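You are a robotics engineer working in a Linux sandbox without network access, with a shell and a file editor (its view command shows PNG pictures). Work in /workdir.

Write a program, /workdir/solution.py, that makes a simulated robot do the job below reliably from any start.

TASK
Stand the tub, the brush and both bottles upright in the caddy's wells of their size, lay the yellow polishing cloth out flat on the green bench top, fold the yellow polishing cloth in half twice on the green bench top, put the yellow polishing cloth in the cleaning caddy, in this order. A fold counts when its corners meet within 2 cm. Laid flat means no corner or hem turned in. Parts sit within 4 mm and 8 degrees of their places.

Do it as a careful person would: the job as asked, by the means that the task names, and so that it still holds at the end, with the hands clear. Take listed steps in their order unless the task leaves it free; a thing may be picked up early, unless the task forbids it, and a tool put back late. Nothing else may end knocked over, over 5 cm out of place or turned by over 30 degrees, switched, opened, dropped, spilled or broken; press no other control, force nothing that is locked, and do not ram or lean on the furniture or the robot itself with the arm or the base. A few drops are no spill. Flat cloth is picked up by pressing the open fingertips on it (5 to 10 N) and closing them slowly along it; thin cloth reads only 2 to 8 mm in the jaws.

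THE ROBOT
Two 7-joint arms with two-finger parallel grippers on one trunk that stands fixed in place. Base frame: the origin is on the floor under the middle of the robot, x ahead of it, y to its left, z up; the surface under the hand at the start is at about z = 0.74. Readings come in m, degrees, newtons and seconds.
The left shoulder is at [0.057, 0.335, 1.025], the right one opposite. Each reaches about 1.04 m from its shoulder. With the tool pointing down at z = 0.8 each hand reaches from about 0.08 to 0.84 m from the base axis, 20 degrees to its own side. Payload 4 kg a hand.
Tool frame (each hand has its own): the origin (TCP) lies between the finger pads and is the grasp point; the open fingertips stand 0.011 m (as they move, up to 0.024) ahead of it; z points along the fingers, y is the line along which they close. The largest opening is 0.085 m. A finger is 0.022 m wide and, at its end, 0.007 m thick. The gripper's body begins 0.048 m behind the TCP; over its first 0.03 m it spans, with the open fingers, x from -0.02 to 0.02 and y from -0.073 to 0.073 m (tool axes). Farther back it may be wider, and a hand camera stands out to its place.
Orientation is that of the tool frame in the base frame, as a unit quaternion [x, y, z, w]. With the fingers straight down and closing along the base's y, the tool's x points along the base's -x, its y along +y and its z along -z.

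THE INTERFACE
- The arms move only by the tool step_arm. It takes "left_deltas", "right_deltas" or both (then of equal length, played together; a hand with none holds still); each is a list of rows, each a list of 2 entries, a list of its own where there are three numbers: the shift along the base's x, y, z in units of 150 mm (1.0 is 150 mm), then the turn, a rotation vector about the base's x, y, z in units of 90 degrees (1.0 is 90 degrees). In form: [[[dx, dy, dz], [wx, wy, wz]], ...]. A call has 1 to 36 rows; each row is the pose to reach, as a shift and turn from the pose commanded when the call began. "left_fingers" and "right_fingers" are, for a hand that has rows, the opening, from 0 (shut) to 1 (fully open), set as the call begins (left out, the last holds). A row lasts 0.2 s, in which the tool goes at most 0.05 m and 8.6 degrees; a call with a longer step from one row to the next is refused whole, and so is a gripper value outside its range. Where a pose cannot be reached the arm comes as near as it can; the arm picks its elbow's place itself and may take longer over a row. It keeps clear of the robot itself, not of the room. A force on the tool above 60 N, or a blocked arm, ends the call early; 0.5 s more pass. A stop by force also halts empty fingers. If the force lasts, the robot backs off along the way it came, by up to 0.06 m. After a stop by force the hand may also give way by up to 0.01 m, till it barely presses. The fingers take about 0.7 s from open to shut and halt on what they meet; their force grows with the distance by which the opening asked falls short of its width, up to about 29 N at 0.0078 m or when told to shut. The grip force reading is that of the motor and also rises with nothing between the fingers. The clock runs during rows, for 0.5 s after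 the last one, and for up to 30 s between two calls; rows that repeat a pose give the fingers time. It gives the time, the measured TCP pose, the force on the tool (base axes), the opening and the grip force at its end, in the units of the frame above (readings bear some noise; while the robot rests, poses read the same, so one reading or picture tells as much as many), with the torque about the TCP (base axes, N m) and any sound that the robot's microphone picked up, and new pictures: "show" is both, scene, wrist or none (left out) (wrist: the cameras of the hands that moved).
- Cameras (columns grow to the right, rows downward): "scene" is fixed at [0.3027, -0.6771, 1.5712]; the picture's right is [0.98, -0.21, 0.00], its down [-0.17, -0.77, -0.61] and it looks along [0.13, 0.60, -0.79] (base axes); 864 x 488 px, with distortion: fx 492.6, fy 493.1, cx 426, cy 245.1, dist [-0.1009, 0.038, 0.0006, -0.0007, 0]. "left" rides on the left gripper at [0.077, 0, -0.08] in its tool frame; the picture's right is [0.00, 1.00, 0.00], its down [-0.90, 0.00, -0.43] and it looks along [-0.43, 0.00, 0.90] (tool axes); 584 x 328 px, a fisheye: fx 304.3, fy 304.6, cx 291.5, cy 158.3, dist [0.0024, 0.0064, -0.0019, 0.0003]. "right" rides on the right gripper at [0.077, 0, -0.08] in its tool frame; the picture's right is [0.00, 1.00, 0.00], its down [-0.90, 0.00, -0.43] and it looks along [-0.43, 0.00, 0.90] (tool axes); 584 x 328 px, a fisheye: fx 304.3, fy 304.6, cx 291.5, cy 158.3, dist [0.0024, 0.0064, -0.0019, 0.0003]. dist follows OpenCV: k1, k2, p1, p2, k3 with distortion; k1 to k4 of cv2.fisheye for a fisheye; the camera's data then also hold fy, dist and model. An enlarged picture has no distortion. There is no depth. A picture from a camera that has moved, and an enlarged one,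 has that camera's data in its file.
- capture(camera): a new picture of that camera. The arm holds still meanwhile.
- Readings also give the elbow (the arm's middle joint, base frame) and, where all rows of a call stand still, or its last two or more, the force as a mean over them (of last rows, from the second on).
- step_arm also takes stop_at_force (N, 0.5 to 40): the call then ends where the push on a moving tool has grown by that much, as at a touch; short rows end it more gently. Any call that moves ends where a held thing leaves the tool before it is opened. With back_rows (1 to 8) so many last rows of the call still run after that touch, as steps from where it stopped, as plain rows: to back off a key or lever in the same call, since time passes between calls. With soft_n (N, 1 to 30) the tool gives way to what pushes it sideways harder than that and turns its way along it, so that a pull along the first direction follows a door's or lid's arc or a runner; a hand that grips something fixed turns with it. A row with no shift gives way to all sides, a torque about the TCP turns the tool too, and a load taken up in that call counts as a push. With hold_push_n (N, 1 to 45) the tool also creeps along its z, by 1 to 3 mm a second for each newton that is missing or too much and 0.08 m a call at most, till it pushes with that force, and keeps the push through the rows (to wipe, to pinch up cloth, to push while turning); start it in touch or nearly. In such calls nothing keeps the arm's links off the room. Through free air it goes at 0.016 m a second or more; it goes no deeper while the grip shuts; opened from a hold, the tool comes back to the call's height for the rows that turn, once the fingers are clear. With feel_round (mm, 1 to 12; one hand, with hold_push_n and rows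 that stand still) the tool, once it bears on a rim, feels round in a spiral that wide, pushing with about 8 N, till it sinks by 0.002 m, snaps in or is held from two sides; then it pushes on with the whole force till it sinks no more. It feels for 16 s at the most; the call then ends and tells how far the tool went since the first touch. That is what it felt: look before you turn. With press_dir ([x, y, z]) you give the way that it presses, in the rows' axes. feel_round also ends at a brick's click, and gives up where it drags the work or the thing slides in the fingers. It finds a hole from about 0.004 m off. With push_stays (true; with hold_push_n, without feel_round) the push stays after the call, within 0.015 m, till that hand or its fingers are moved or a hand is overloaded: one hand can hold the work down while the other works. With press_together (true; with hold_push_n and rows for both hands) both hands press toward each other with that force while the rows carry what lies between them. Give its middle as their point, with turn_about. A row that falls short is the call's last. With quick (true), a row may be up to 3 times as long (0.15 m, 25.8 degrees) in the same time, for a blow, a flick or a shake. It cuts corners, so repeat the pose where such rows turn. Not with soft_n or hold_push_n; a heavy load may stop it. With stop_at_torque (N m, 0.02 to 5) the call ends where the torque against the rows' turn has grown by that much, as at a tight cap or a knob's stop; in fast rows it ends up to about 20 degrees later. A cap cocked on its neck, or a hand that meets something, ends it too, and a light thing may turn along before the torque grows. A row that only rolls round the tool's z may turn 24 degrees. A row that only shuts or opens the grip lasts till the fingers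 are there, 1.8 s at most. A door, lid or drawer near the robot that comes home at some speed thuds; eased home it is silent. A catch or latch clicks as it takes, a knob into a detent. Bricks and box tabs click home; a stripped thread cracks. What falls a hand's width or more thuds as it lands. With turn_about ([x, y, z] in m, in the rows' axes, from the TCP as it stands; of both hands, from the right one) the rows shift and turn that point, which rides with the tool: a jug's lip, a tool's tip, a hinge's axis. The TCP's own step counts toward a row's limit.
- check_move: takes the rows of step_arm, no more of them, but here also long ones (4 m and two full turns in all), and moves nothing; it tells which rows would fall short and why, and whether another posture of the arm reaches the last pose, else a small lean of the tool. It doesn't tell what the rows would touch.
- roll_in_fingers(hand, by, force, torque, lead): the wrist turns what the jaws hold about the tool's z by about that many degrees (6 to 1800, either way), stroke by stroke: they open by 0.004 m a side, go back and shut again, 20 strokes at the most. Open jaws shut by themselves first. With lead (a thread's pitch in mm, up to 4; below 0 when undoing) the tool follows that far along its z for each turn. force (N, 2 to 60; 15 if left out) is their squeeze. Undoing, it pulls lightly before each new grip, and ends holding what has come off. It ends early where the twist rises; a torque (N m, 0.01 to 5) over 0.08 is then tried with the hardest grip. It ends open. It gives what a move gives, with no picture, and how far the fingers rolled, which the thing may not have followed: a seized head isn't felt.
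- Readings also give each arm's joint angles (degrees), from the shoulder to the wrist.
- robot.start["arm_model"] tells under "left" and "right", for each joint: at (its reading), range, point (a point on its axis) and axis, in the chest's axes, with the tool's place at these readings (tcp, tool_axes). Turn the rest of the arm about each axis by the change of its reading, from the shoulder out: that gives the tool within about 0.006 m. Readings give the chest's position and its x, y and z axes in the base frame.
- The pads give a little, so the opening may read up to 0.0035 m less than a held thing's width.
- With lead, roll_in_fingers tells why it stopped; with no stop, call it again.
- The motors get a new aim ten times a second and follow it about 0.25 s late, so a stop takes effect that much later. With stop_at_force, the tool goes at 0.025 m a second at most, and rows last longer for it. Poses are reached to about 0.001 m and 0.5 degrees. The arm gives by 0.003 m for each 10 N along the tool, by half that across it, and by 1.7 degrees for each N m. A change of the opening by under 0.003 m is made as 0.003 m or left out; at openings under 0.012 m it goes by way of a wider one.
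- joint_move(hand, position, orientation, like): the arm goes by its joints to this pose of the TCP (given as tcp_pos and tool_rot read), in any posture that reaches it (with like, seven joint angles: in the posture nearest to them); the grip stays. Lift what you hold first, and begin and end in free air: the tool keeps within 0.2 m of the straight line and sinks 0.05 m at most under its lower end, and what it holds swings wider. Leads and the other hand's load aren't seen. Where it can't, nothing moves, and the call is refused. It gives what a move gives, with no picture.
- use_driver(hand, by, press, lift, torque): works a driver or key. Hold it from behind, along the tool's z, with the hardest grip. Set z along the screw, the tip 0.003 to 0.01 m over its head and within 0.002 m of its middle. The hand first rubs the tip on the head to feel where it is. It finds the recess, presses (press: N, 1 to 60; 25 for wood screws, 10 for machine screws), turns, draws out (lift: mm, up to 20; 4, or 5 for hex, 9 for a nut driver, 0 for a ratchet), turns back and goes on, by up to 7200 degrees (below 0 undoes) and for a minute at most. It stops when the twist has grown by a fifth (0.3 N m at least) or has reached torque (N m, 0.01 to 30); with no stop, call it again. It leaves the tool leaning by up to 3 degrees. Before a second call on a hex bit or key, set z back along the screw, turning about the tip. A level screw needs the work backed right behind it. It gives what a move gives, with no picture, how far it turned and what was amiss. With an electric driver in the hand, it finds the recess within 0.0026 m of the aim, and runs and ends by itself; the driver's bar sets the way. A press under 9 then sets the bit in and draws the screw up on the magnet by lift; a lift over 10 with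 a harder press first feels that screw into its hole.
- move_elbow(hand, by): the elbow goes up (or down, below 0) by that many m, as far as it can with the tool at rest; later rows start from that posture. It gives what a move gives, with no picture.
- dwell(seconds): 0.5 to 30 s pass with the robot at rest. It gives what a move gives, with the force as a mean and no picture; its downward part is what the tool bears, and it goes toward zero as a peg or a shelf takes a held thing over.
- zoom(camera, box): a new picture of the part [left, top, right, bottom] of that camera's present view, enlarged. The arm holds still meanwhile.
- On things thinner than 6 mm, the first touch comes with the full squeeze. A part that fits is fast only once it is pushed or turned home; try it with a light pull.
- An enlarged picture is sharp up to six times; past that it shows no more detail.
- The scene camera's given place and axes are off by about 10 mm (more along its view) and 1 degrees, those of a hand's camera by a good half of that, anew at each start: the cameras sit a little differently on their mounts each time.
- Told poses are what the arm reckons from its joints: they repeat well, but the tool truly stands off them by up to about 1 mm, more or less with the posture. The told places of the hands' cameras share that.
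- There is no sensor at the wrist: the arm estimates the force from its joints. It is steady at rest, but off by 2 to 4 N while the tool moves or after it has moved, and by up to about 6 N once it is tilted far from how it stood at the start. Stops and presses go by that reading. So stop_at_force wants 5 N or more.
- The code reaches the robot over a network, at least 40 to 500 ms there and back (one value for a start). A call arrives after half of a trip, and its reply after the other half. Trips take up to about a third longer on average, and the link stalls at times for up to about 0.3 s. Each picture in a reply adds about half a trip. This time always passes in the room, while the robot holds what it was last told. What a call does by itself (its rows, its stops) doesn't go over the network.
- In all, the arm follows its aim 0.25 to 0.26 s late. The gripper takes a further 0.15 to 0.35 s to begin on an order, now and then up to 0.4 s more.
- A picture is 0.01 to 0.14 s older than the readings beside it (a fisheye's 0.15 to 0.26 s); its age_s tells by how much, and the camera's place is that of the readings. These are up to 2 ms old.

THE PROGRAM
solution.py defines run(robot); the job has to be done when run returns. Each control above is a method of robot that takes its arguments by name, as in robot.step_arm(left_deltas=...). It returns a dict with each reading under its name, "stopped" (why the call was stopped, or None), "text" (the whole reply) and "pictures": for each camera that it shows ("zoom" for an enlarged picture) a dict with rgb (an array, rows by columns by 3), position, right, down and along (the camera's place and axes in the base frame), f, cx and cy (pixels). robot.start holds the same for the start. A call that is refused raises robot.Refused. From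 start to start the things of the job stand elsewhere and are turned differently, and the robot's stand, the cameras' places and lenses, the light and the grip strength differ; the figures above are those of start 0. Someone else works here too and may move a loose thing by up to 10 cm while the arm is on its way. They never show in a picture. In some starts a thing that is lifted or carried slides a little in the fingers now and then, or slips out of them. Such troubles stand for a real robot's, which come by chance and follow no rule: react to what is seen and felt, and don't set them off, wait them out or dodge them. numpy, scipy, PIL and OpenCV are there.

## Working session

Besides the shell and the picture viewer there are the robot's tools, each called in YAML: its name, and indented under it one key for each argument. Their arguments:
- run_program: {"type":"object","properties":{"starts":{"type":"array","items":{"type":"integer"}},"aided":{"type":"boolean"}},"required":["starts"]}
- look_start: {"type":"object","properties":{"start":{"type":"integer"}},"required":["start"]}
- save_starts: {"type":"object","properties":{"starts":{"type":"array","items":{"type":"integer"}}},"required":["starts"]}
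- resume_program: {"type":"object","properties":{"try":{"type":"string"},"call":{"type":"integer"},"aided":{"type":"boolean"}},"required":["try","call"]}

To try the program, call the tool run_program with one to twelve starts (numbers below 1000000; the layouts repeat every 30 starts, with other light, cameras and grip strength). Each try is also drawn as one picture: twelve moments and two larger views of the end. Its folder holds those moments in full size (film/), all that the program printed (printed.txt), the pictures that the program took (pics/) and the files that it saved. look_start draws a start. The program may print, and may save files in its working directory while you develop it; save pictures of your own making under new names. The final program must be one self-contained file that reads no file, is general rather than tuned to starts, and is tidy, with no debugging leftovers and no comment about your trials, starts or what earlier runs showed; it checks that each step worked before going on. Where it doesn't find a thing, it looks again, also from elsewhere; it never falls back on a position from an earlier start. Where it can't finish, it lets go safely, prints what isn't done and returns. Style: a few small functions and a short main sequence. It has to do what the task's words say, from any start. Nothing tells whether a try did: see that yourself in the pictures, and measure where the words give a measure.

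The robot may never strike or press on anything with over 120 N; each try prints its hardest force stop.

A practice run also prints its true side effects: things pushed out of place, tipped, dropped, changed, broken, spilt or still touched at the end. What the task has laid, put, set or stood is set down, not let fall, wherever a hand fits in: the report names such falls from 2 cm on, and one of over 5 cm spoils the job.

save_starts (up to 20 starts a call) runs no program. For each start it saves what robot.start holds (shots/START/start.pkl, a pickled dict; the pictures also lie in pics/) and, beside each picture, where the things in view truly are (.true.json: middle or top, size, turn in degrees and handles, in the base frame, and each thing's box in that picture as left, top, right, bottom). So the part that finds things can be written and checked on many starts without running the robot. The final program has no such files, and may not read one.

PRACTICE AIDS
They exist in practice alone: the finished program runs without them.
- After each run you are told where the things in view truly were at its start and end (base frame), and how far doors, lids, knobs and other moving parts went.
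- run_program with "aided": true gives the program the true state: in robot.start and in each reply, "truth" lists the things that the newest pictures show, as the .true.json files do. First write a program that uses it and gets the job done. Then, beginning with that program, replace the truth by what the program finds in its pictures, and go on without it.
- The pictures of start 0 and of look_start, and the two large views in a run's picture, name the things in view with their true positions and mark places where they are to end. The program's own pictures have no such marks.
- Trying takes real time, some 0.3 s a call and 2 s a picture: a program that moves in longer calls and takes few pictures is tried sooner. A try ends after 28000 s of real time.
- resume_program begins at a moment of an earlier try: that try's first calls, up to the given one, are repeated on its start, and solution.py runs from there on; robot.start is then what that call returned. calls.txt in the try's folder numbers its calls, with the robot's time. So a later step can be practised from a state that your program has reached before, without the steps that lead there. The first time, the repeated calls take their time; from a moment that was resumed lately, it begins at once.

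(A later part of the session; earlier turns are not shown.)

View /workdir/pics/sheet0.png

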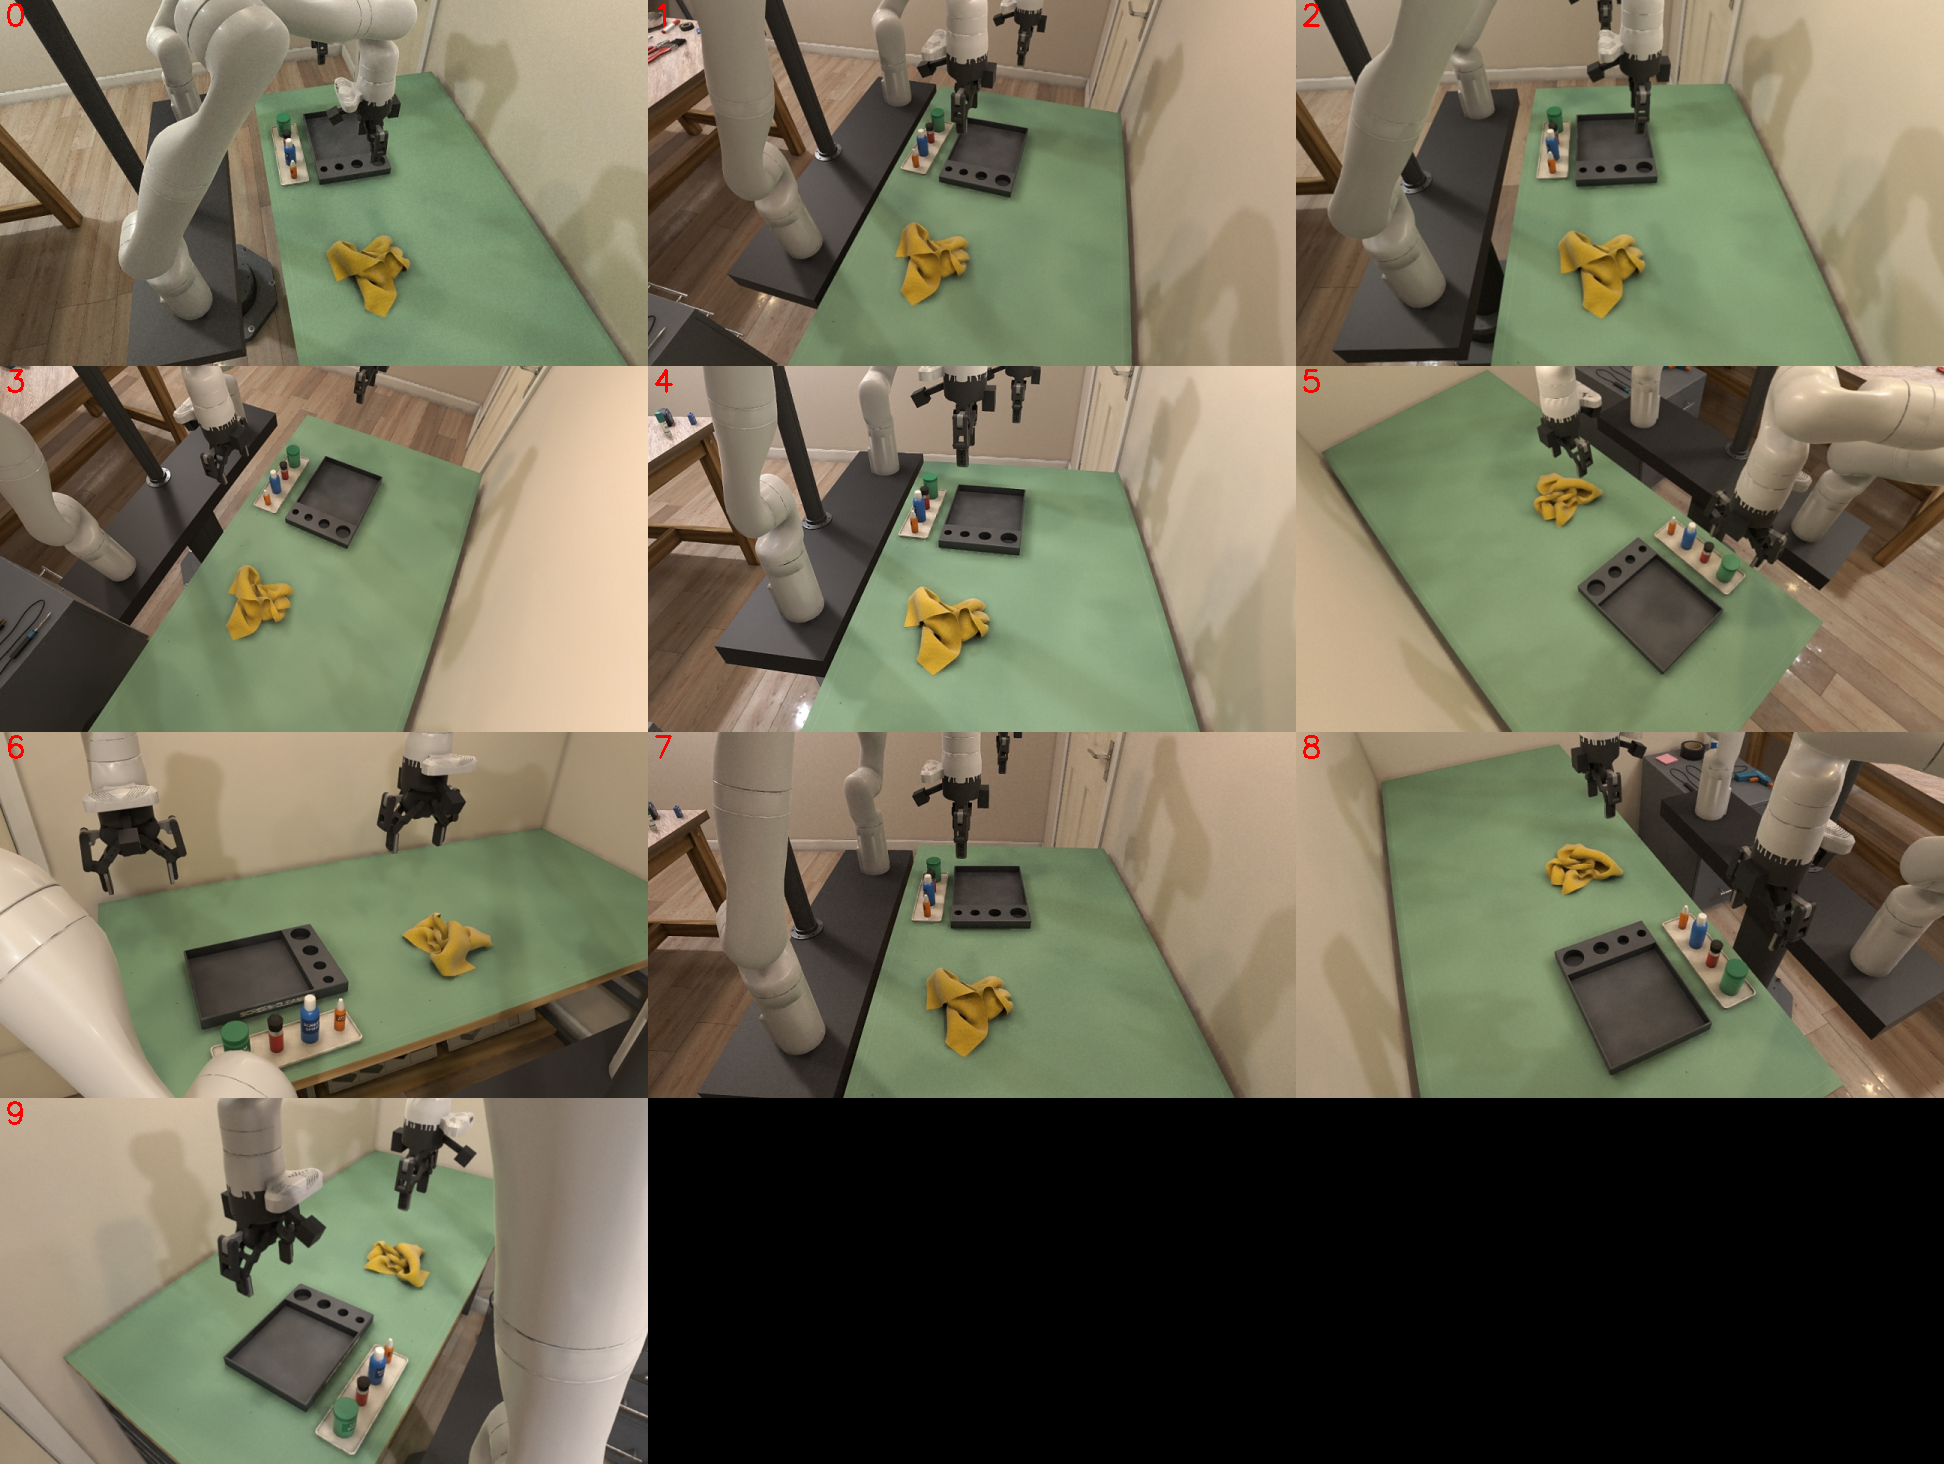

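View /workdir/pics/sheet1.png

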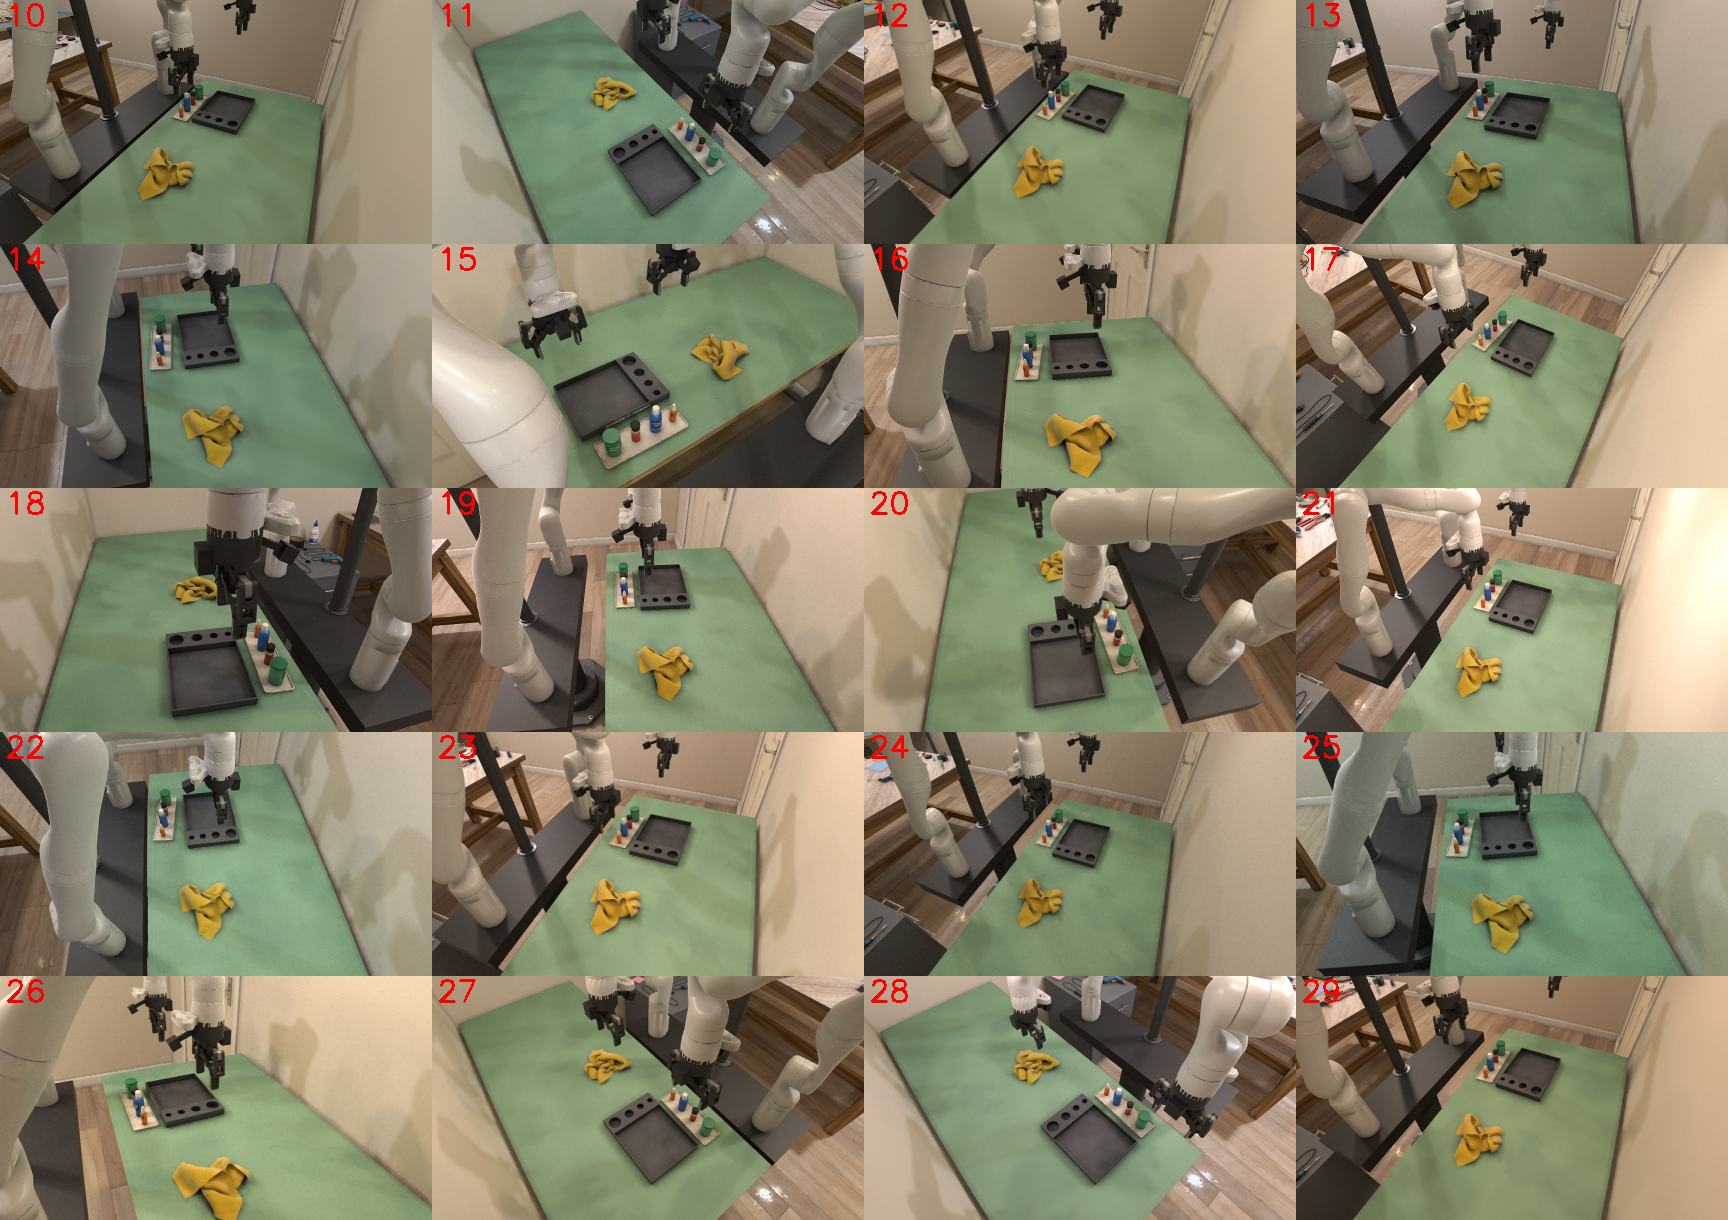

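```bash
mkdir -p /workdir/dev; cd /workdir; cat > dev/base.py <<'EOF'
import time, pickle, os
import numpy as np, cv2
from scipy.spatial.transform import Rotation as Rot
np.set_printoptions(precision=4, suppress=True, linewidth=200)

def down(yaw=0.0, pitch=0.0, roll=0.0):
    """fingers down; yaw about base z; pitch>0 swings the fingertips toward the camera's side"""
    return Rot.from_euler('z', yaw, degrees=True) * Rot.from_euler('y', pitch, degrees=True) * Rot.from_euler('x', roll, degrees=True) * Rot.from_quat([0, 1, 0, 0])

class R:
    def __init__(s, robot):
        s.robot = robot; s.last = robot.start; s.cmd = {}; s.t0 = time.time(); s.n = 0
        for h in ('left', 'right'): s.sync(h)
    def sync(s, h):
        s.cmd[h] = (np.array(s.last[h + '_tcp_pos']), Rot.from_quat(s.last[h + '_tool_rot']))
    def log(s, tag):
        r = s.last
        print(f"[{time.time()-s.t0:6.1f}s t={r.get('t')}] {tag} stop={r.get('stopped')}", *[f"\n      {h[0]}: {r[h+'_tcp_pos']} cmd {s.cmd[h][0]} F{r[h+'_wrist_force']} gap {r[h+'_finger_gap']} gf {r[h+'_gripper_force']} q {r[h+'_joint angles']}" for h in ('left', 'right') if h + '_tcp_pos' in r], flush=True)
    def rows(s, paths, fingers=None, tag='', **kw):
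        n = max(len(p) for p in paths.values())
        for a in range(0, n, 36):
            args = dict(kw)
            for h, p in paths.items():
                p = (list(p) + [p[-1]] * (n - len(p)))[a:a + 36]
                p0, r0 = s.cmd[h]
                args[h + '_deltas'] = [[((q - p0) / .15).tolist(), ((r * r0.inv()).as_rotvec() / (np.pi / 2)).tolist()] for q, r in p]
                if fingers and h in fingers: args[h + '_fingers'] = float(np.clip(fingers[h] / .085, 0, 1))
                s.cmd[h] = p[-1]
            s.last = s.robot.step_arm(**args)
            if s.last['stopped'] or 'hold_push_n' in kw or 'soft_n' in kw:
                s.log(tag + ' (pre-sync)')
                for h in paths: s.sync(h)
                if s.last['stopped']: break
        s.log(tag)
        return s.last
    def path(s, h, goals, step=.045, turn=8., n=None):
        out = []; p0, r0 = s.cmd[h]
        for p, r in goals:
            p = p0 if p is None else np.array(p, float); r = r0 if r is None else r
            w = (r * r0.inv()).as_rotvec()
            k = n or int(max(1, np.ceil(np.linalg.norm(p - p0) / step), np.ceil(np.degrees(np.linalg.norm(w)) / turn)))
            out += [(p0 + (p - p0) * i / k, Rot.from_rotvec(w * i / k) * r0) for i in range(1, k + 1)]
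            p0, r0 = p, r
        return out
    def go(s, h, p=None, r=None, gap=None, step=.045, hold=0, **kw):
        pa = s.path(h, [(p, r)], step); pa += [pa[-1]] * hold
        return s.rows({h: pa}, None if gap is None else {h: gap}, **kw)
    def go2(s, L, Rr, gaps=None, step=.045, hold=0, **kw):
        n = max(len(s.path('left', [L], step)), len(s.path('right', [Rr], step)))
        a, b = s.path('left', [L], n=n), s.path('right', [Rr], n=n)
        return s.rows({'left': a + [a[-1]] * hold, 'right': b + [b[-1]] * hold}, gaps, **kw)
    def pic(s, cam, name, box=None):
        t = time.time()
        r = s.robot.capture(camera=cam) if box is None else s.robot.zoom(camera=cam, box=[int(v) for v in box])
        p = r['pictures']['zoom' if box is not None else cam]
        pickle.dump({'pic': p, 'truth': r.get('truth'), 'state': {k: v for k, v in s.last.items() if k != 'pictures'}}, open(name + '.pkl', 'wb'))
        print('pic', name, p['rgb'].shape, 'f', p['f'], f'{time.time()-t:.1f}s', flush=True)
        if r.get('truth'):
            tr = r['truth']; tr = tr['things'] if isinstance(tr, dict) else tr
            for th in tr:
                if 'own_corners' in th: print('   cloth', {k: v for k, v in th.items() if k not in ('name', 'box')})
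        return p
EOF
cat > dev/e1.py <<'EOF'
def run(robot):
    print(os.getcwd(), os.listdir('.'), os.path.exists('/workdir/dev'))
    print(robot.start.get('truth'))
    r = R(robot)
    r.go2(([.47, .08, 1.0], down(0, 25.5)), ([.54, -.337, 1.0], down(0, 25.5)), tag='look')
    print(r.last['text'])
    r.pic('left', 'l0'); r.pic('right', 'r0')
    r.pic('right', 'r0z', [142, 10, 442, 310])
    z = robot.zoom(camera='left', box=[100, 60, 300, 260]); print(z['text']); print(z.keys()); print({k: v for k, v in z['pictures']['zoom'].items() if k != 'rgb'})
    r.go('left', [.56, -.02, .90], down(-90, 25.5), tag='wells')
    r.pic('left', 'l1')
    r.go('left', [.40, .09, .93], down(0, 0), tag='items')
    r.pic('left', 'l2')
    r.pic('scene', 's', [350, 130, 550, 260])
    t = time.time(); robot.dwell(seconds=10); print('dwell', time.time() - t)
EOF
cat dev/base.py dev/e1.py > solution.py
```

```text
(no output)
```

run_program:
  starts: [0]
  aided: true

```text
start 0: the program ran to its end; ended at 20 s after 11 calls; force stops 0; side effects: none; picture: runs/003_start0/film.png
truly, at the start (base frame, m): cleaning caddy middle [0.538, 0.09, 0.754], turned -91.0 degrees; green swab tub middle [0.362, 0.18, 0.78], turned -91.0 degrees; blue screen spray middle [0.361, 0.05, 0.792], turned -91.0 degrees; red keyboard brush middle [0.361, 0.112, 0.78], turned -91.0 degrees; orange dropper bottle middle [0.36, -0.008, 0.779], turned -91.0 degrees; yellow polishing cloth middle [0.495, -0.337, 0.759], its own corners [[0.562, -0.36, 0.741], [0.572, -0.266, 0.741], [0.405, -0.354, 0.741], [0.491, -0.463, 0.741]], 25% lying open; green bench top top [0.63, -0.355, 0.74], turned -90.0 degrees; cleaning caddy top [0.538, 0.124, 0.744], turned -91.0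 degrees; bottle tray middle [0.361, 0.092, 0.744], turned -91.0 degrees
truly, at the end (base frame, m): cleaning caddy middle [0.538, 0.09, 0.754], turned -91.0 degrees; green swab tub middle [0.362, 0.18, 0.78], turned -91.0 degrees; blue screen spray middle [0.361, 0.05, 0.792], turned -91.0 degrees; red keyboard brush middle [0.361, 0.112, 0.78], turned -91.0 degrees; orange dropper bottle middle [0.36, -0.008, 0.779], turned -91.0 degrees; yellow polishing cloth middle [0.495, -0.337, 0.759], its own corners [[0.562, -0.36, 0.741], [0.572, -0.266, 0.741], [0.405, -0.354, 0.741], [0.491, -0.463, 0.741]], 25% lying open; green bench top top [0.63, -0.355, 0.74], turned -90.0 degrees; cleaning caddy top [0.538, 0.124, 0.744], turned -91.0 degrees; bottle tray middle [0.361, 0.092, 0.744], turned -91.0 degrees
ers': [[0.562, -0.36, 0.741], [0.572, -0.266, 0.741], [0.405, -0.354, 0.741], [0.491, -0.463, 0.741]], 'lies_open': 0.25}
pic r0z (584, 584, 3) f 493.8 1.3s
   cloth {'centre': [0.495, -0.337, 0.759], 'corners': [[0.404, -0.267, 0.748], [0.454, -0.437, 0.746], [0.585, -0.361, 0.767], [0.572, -0.266, 0.741]], 'top_z': 0.803, 'own_corners': [[0.562, -0.36, 0.741], [0.572, -0.266, 0.741], [0.405, -0.354, 0.741], [0.491, -0.463, 0.741]], 'lies_open': 0.25}
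2.42 times; it has an f, cx and cy of its own
dict_keys(['stopped', 'text', '2.42 times; it has an f, cx and cy of its own', 'truth', 'pictures'])
{'position': array([0.4351, 0.0799, 1.1058]), 'right': array([0.0008, 1.    , 0.0037]), 'down': array([ 1.    , -0.0008,  0.0032]), 'along': array([ 0.0032,  0.0037, -1.    ]), 'f': 737.2, 'cx': 561.2, 'cy': 286.4, 'age_s': 0.205}
[  10.6s t=5.5] wells stop=None 
      l: [0.5136, 0.0307, 0.949] cmd [ 0.56 -0.02  0.9 ] F[-1.5, 0.3, -0.7] gap 0.0851 gf 0.1 q [24.8, 64.1, -48.9, 33.5, 40.8, 117.1, 175.2] 
      r: [0.54, -0.3373, 1.0] cmd [ 0.54  -0.337  1.   ] F[-1.6, 0.8, 0.7] gap 0.0851 gf 0.0 q [-12.3, 49.2, -30.8, 50.4, 17.7, 110.4, 168.2]
pic l1 (328, 584, 3) f 304.3 1.9s
   cloth {'centre': [0.495, -0.337, 0.759], 'corners': [[0.404, -0.267, 0.748], [0.454, -0.437, 0.746], [0.585, -0.361, 0.767], [0.572, -0.266, 0.741]], 'top_z': 0.803, 'own_corners': [[0.562, -0.36, 0.741], [0.572, -0.266, 0.741], [0.405, -0.354, 0.741], [0.491, -0.463, 0.741]], 'lies_open': 0.25}
[  16.2s t=8.8] items stop=None 
      l: [0.3535, 0.1402, 0.9793] cmd [0.4  0.09 0.93] F[-1.2, 0.5, 0.0] gap 0.0851 gf 0.1 q [-39.4, 6.8, -64.2, 120.4, -10.0, 43.4, 121.3] 
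      r: [0.5399, -0.3373, 0.9998] cmd [ 0.54  -0.337  1.   ] F[-0.2, 1.3, 0.0] gap 0.0851 gf 0.1 q [-12.3, 49.2, -30.8, 50.4, 17.7, 110.4, 168.2]
pic l2 (328, 584, 3) f 304.3 1.5s
   cloth {'centre': [0.495, -0.337, 0.759], 'corners': [[0.404, -0.267, 0.748], [0.454, -0.437, 0.746], [0.585, -0.361, 0.767], [0.572, -0.266, 0.741]], 'top_z': 0.803, 'own_corners': [[0.562, -0.36, 0.741], [0.572, -0.266, 0.741], [0.405, -0.354, 0.741], [0.491, -0.463, 0.741]], 'lies_open': 0.25}
pic s (486, 864, 3) f 1822.7 1.1s
   cloth {'centre': [0.495, -0.337, 0.759], 'corners': [[0.404, -0.267, 0.748], [0.454, -0.437, 0.746], [0.585, -0.361, 0.767], [0.572, -0.266, 0.741]], 'top_z': 0.803, 'own_corners': [[0.562, -0.36, 0.741], [0.572, -0.266, 0.741], [0.405, -0.354, 0.741], [0.491, -0.463, 0.741]], 'lies_open': 0.25}
dwell 9.972963094711304
```

```bash
cd /workdir; ls -R runs/003_start0 | head -60; cut -c1-330 runs/003_start0/printed.txt | grep -v "   cloth" | head -60; cat runs/003_start0/calls.txt | cut -c1-200
```

```text
runs/003_start0:
calls.txt
film
film.png
l0.pkl
l1.pkl
l2.pkl
pics
printed.txt
r0.pkl
r0z.pkl
s.pkl
solution.py

runs/003_start0/film:
00_0s.png
01_0s.png
02_6s.png
03_6s.png
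04_6s.png
05_6s.png
06_20s.png
07_20s.png
08_20s.png
09_20s.png
10_20s.png
11_20s.png

runs/003_start0/pics:
000_left.json
000_left.png
000_right.json
000_right.png
000_scene.json
000_scene.png
002_left.json
002_left.png
003_right.json
003_right.png
004_zoom.json
004_zoom.png
005_zoom.json
005_zoom.png
008_left.json
008_left.png
010_left.json
010_left.png
011_zoom.json
011_zoom.png
/workdir/runs/003_start0 ['.link', 'solution.py', 'printed.txt', 'pics'] True
[{'name': 'cleaning caddy', 'centre': [0.538, 0.09, 0.754], 'size': [0.292, 0.216, 0.028], 'yaw': -91.0, 'tilt': 0, 'foot_top_z': [0.74, 0.768]}, {'name': 'green swab tub', 'centre': [0.362, 0.18, 0.78], 'size': [0.045, 0.044, 0.072], 'yaw': -91.0, 'tilt': 0, 'foot_top_z': [0.744, 0.816]}, {'name': 'blue screen spray', 'centre':
[   2.1s t=2.4] look stop=None 
      l: [0.4706, 0.0805, 1.0009] cmd [0.47 0.08 1.  ] F[-1.1, -0.1, 1.5] gap 0.0851 gf 0.0 q [2.4, 56.0, -65.0, 54.8, 28.7, 107.8, 126.1] 
      r: [0.5402, -0.337, 0.9998] cmd [ 0.54  -0.337  1.   ] F[-1.1, 0.4, 0.7] gap 0.0851 gf 0.0 q [-12.3, 49.2, -30.8, 50.3, 17.7, 110.5, 168.2]
t: 2.4
left_tcp_pos: [0.4706, 0.0805, 1.0009]
left_tool_rot: [0.0, 0.976, 0.001, -0.219]
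left_wrist_force: [-1.1, -0.1, 1.5]
left_torque: [-0.06, -0.08, 0.07]
left_finger_gap: 0.0851
left_gripper_force: 0.0
left_joint angles: [2.4, 56.0, -65.0, 54.8, 28.7, 107.8, 126.1]
left_elbow: [0.406, 0.3239, 1.2651]
right_tcp_pos: [0.5402, -0.337, 0.9998]
right_tool_rot: [0.0, 0.975, 0.001, -0.223]
right_wrist_force: [-1.1, 0.4, 0.7]
right_torque: [0.05, -0.15, -0.07]
right_finger_gap: 0.0851
right_gripper_force: 0.0
right_joint angles: [-12.3, 49.2, -30.8, 50.3, 17.7, 110.5, 168.2]
right_elbow: [0.368, -0.403, 1.3018]
left joints allow a turn about the tool's z of: [60.0, -340.0]
right joints allow a turn about the tool's z of: [360.0, -10.0]
chest position: [0.0001, 0.0001, 1.0247]
chest axes: [[1.0, 0.0, 0.0], [0.0, 1.0, 0.0], [0.0, 0.0, 1.0]]
pic l0 (328, 584, 3) f 304.3 1.9s
pic r0 (328, 584, 3) f 304.3 1.3s
pic r0z (584, 584, 3) f 493.8 1.3s
2.42 times; it has an f, cx and cy of its own
dict_keys(['stopped', 'text', '2.42 times; it has an f, cx and cy of its own', 'truth', 'pictures'])
{'position': array([0.4351, 0.0799, 1.1058]), 'right': array([0.0008, 1.    , 0.0037]), 'down': array([ 1.    , -0.0008,  0.0032]), 'along': array([ 0.0032,  0.0037, -1.    ]), 'f': 737.2, 'cx': 561.2, 'cy': 286.4, 'age_s': 0.205}
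[  10.6s t=5.5] wells stop=None 
      l: [0.5136, 0.0307, 0.949] cmd [ 0.56 -0.02  0.9 ] F[-1.5, 0.3, -0.7] gap 0.0851 gf 0.1 q [24.8, 64.1, -48.9, 33.5, 40.8, 117.1, 175.2] 
      r: [0.54, -0.3373, 1.0] cmd [ 0.54  -0.337  1.   ] F[-1.6, 0.8, 0.7] gap 0.0851 gf 0.0 q [-12.3, 49.2, -30.8, 50.4, 17.7, 110.4, 168.2]
pic l1 (328, 584, 3) f 304.3 1.9s
[  16.2s t=8.8] items stop=None 
      l: [0.3535, 0.1402, 0.9793] cmd [0.4  0.09 0.93] F[-1.2, 0.5, 0.0] gap 0.0851 gf 0.1 q [-39.4, 6.8, -64.2, 120.4, -10.0, 43.4, 121.3] 
      r: [0.5399, -0.3373, 0.9998] cmd [ 0.54  -0.337  1.   ] F[-0.2, 1.3, 0.0] gap 0.0851 gf 0.1 q [-12.3, 49.2, -30.8, 50.4, 17.7, 110.4, 168.2]
pic l2 (328, 584, 3) f 304.3 1.5s
pic s (486, 864, 3) f 1822.7 1.1s
dwell 9.972963094711304
1 2.4 s step_arm
2 2.4 s capture
3 2.5 s capture
4 2.6 s zoom
5 2.8 s zoom
6 5.5 s step_arm
7 5.6 s capture
8 8.8 s step_arm
9 8.9 s capture
10 9.0 s zoom
11 19.6 s dwell
```

View /workdir/runs/003_start0/pics/004_zoom.png

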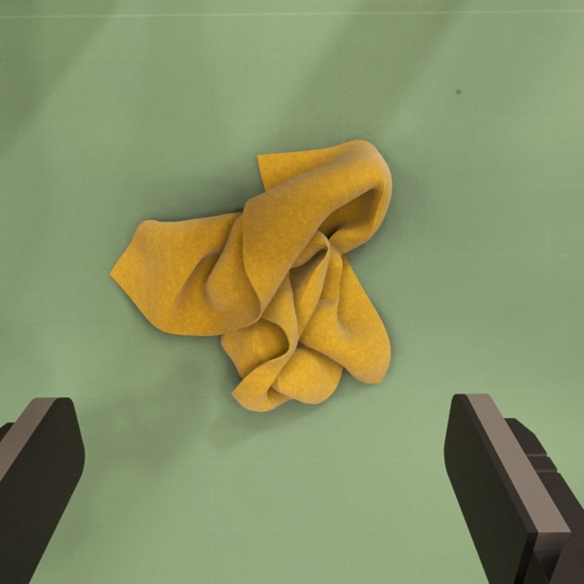

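```bash
cd /workdir/runs/003_start0/pics; python3 -c "
import cv2,numpy as np
a=[cv2.imread(f) for f in ['002_left.png','003_right.png','008_left.png','010_left.png']]
im=np.vstack([np.hstack(a[:2]),np.hstack(a[2:])])
z=cv2.imread('011_zoom.png'); z=cv2.resize(z,(1168,657))
cv2.imwrite('/workdir/pics/v.png',np.vstack([im,z]))"
```

```text
(no output)
```

View /workdir/pics/v.png

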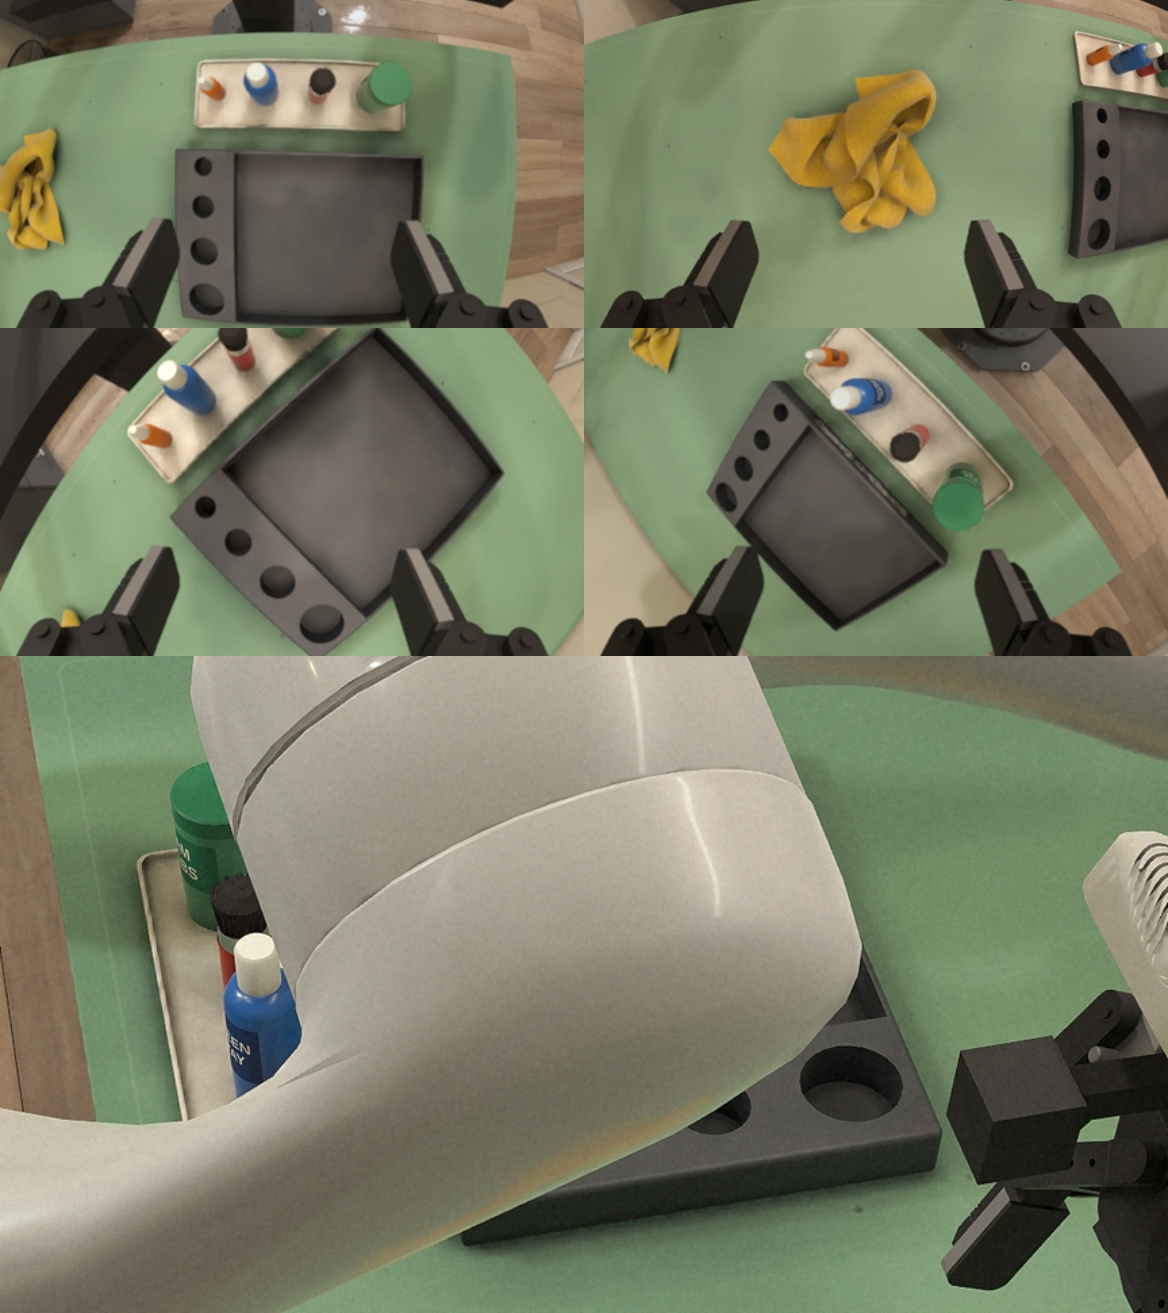

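```bash
cd /workdir; python3 - <<'EOF'
s=open('dev/base.py').read()
s=s.replace("""                if s.last['stopped']: break
""","""                if s.last['stopped']: break
            else:
                for h in paths:
                    if np.linalg.norm(s.cmd[h][0] - s.last[h + '_tcp_pos']) > .006: print('SHORT', h, s.cmd[h][0]); s.sync(h)
""")
s=s.replace("if 'own_corners' in th: print('   cloth', {k: v for k, v in th.items() if k not in ('name', 'box')})","if 'own_corners' in th: print('   cloth', th['own_corners'], {k: v for k, v in th.items() if k not in ('name', 'box', 'own_corners', 'corners')})")
s=s.replace("""for h in ('left', 'right') if h + '_tcp_pos' in r]""","""for h in hands if h + '_tcp_pos' in r]""").replace("def log(s, tag):","def log(s, tag, hands=('left', 'right')):").replace("s.log(tag)","s.log(tag, list(paths))").replace("s.log(tag + ' (pre-sync)')","pass")
open('dev/base.py','w').write(s)
EOF
cat > dev/e2.py <<'EOF'
def run(robot):
    r = R(robot)
    r.go2(([.45, .15, 1.0], down(0)), ([.491, -.445, .80], down(0)), gaps={'right': .03}, tag='over')
    r.go('right', [.491, -.445, .772], tag='near')
    r.pic('right', 'a')
    r.go('right', [.491, -.445, .75], stop_at_force=6, step=.005, tag='touch')
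    r.go('right', hold=4, hold_push_n=7, tag='press')
    r.pic('right', 'b')
    r.go('right', gap=0, hold=5, hold_push_n=7, tag='shut')
    r.pic('right', 'c')
    r.go('right', [.491, -.445, .85], step=.02, tag='lift')
    r.pic('right', 'd')
    r.go('right', [.45, -.35, 1.25], step=.03, tag='lift2')
    r.pic('scene', 'e')
    r.go('left', [.40, 0, 1.05], down(-90, -60), tag='look')
    r.pic('left', 'f')
EOF
cat dev/base.py dev/e2.py > solution.py
cat > dev/sheet.py <<'EOF'
import sys,cv2,numpy as np,glob,os
# usage: sheet.py out cols width files...
out,cols,w=sys.argv[1],int(sys.argv[2]),int(sys.argv[3]); fs=sys.argv[4:]
ims=[]
for f in fs:
    if f.endswith('.pkl'):
        import pickle; d=pickle.load(open(f,'rb')); d=d.get('pic',d); im=d['rgb'][:,:,::-1].copy()
    else: im=cv2.imread(f)
    im=cv2.resize(im,(w,int(im.shape[0]*w/im.shape[1])),interpolation=cv2.INTER_AREA)
    cv2.putText(im,os.path.basename(f)[:-4],(4,14),0,.5,(0,0,255),1); ims.append(im)
rows=[]
for i in range(0,len(ims),cols):
    r=ims[i:i+cols]; h=max(x.shape[0] for x in r)
    row=np.zeros((h,w*cols,3),np.uint8)
    for k,x in enumerate(r): row[:x.shape[0],k*w:(k+1)*w]=x
    rows.append(row)
cv2.imwrite(out,np.vstack(rows))
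EOF
```

```text
(no output)
```

run_program:
  starts: [0]
  aided: true

```text
start 0: the program ran to its end; ended at 22 s after 14 calls; force stops 0; side effects: polishing cloth is still touched; picture: runs/004_start0/film.png
truly, at the start (base frame, m): cleaning caddy middle [0.538, 0.09, 0.754], turned -91.0 degrees; green swab tub middle [0.362, 0.18, 0.78], turned -91.0 degrees; blue screen spray middle [0.361, 0.05, 0.792], turned -91.0 degrees; red keyboard brush middle [0.361, 0.112, 0.78], turned -91.0 degrees; orange dropper bottle middle [0.36, -0.008, 0.779], turned -91.0 degrees; yellow polishing cloth middle [0.495, -0.337, 0.759], its own corners [[0.562, -0.36, 0.741], [0.572, -0.266, 0.741], [0.405, -0.354, 0.741], [0.491, -0.463, 0.741]], 25% lying open; green bench top top [0.63, -0.355, 0.74], turned -90.0 degrees; cleaning caddy top [0.538, 0.124, 0.744], turned -91.0 degrees; bottle tray middle [0.361, 0.092, 0.744], turned -91.0 degrees
truly, at the end (base frame, m): cleaning caddy middle [0.538, 0.09, 0.754], turned -91.0 degrees; green swab tub middle [0.362, 0.18, 0.78], turned -91.0 degrees; blue screen spray middle [0.361, 0.05, 0.792], turned -91.0 degrees; red keyboard brush middle [0.361, 0.112, 0.78], turned -91.0 degrees; orange dropper bottle middle [0.36, -0.008, 0.779], turned -91.0 degrees; yellow polishing cloth middle [0.449, -0.351, 1.017], its own corners [[0.408, -0.404, 0.951], [0.441, -0.369, 0.811], [0.458, -0.306, 0.958], [0.448, -0.356, 1.214]], 14% lying open; green bench top top [0.63, -0.355, 0.74], turned -90.0 degrees; cleaning caddy top [0.538, 0.124, 0.744], turned -91.0 degrees; bottle tray middle [0.361, 0.092, 0.744], turned -91.0 degrees
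2, 39.3, 40.8, 160.5]
pic a (328, 584, 3) f 304.3 1.8s
   cloth [[0.562, -0.36, 0.741], [0.572, -0.266, 0.741], [0.405, -0.354, 0.741], [0.489, -0.464, 0.741]] {'centre': [0.495, -0.337, 0.759], 'top_z': 0.802, 'lies_open': 0.25}
[  12.1s t=4.4] touch stop=stopped in row 3 (right hand): the force on the tool changed by as much as was asked; the commanded pose now lies on the row's line, as far along as the tool got 
      r: [0.4915, -0.4454, 0.7655] cmd [ 0.4915 -0.4454  0.7655] F[-0.8, 0.2, 1.4] gap 0.0296 gf 0.5 q [-37.3, 47.3, -34.2, 105.4, 40.0, 40.0, 159.9]
[  17.6s t=6.0] press stop=None 
      r: [0.4916, -0.4454, 0.7652] cmd [ 0.4916 -0.4454  0.7652] F[-1.2, 0.1, 6.6] gap 0.0296 gf 0.2 q [-37.2, 47.2, -34.1, 105.5, 40.2, 39.6, 159.7]
pic b (328, 584, 3) f 304.3 2.5s
   cloth [[0.562, -0.36, 0.741], [0.572, -0.266, 0.741], [0.405, -0.354, 0.741], [0.49, -0.465, 0.74]] {'centre': [0.496, -0.337, 0.758], 'top_z': 0.802, 'lies_open': 0.26}
[  49.6s t=12.6] shut stop=None 
      r: [0.4919, -0.4453, 0.7658] cmd [ 0.4919 -0.4453  0.7658] F[-0.6, 0.8, 6.4] gap 0.0029 gf 4.6 q [-37.3, 47.2, -34.2, 105.5, 40.1, 39.7, 159.5]
pic c (328, 584, 3) f 304.3 2.3s
   cloth [[0.562, -0.36, 0.741], [0.572, -0.266, 0.741], [0.402, -0.354, 0.741], [0.49, -0.451, 0.74]] {'centre': [0.496, -0.34, 0.758], 'top_z': 0.8, 'lies_open': 0.25}
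[  58.1s t=14.3] lift stop=None 
      r: [0.4902, -0.4453, 0.847] cmd [ 0.491 -0.445  0.85 ] F[0.1, 0.0, -0.4] gap 0.0029 gf 4.0 q [-42.8, 40.0, -42.8, 102.3, 34.1, 51.2, 164.3]
pic d (328, 584, 3) f 304.3 1.6s
   cloth [[0.562, -0.36, 0.741], [0.572, -0.266, 0.741], [0.398, -0.361, 0.741], [0.488, -0.451, 0.814]] {'centre': [0.496, -0.343, 0.764], 'top_z': 0.832, 'lies_open': 0.25}
[  73.6s t=17.8] lift2 stop=None 
      r: [0.449, -0.3503, 1.2472] cmd [ 0.45 -0.35  1.25] F[0.1, -1.3, -0.5] gap 0.0029 gf 4.2 q [-35.3, 20.8, -58.7, 52.1, 19.6, 115.1, 166.7]
pic e (488, 864, 3) f 492.6 2.1s
   cloth [[0.407, -0.378, 0.948], [0.445, -0.365, 0.809], [0.449, -0.324, 0.958], [0.448, -0.356, 1.215]] {'centre': [0.445, -0.344, 1.018], 'top_z': 1.232, 'lies_open': 0.12}
[  84.5s t=21.5] look stop=None 
      l: [0.4004, 0.0001, 1.0506] cmd [0.4  0.   1.05] F[-0.7, 1.6, 4.1] gap 0.0851 gf 0.1 q [-28.1, 87.4, -123.9, 116.8, 75.2, 58.4, 175.6]
pic f (328, 584, 3) f 304.3 2.5s
   cloth [[0.408, -0.402, 0.951], [0.441, -0.368, 0.811], [0.458, -0.304, 0.958], [0.448, -0.356, 1.214]] {'centre': [0.45, -0.35, 1.017], 'top_z': 1.231, 'lies_open': 0.14}
```

```bash
cd /workdir/runs/004_start0; python3 ../../dev/sheet.py /workdir/pics/v.png 2 700 a.pkl b.pkl c.pkl d.pkl e.pkl f.pkl
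```

```text
(no output)
```

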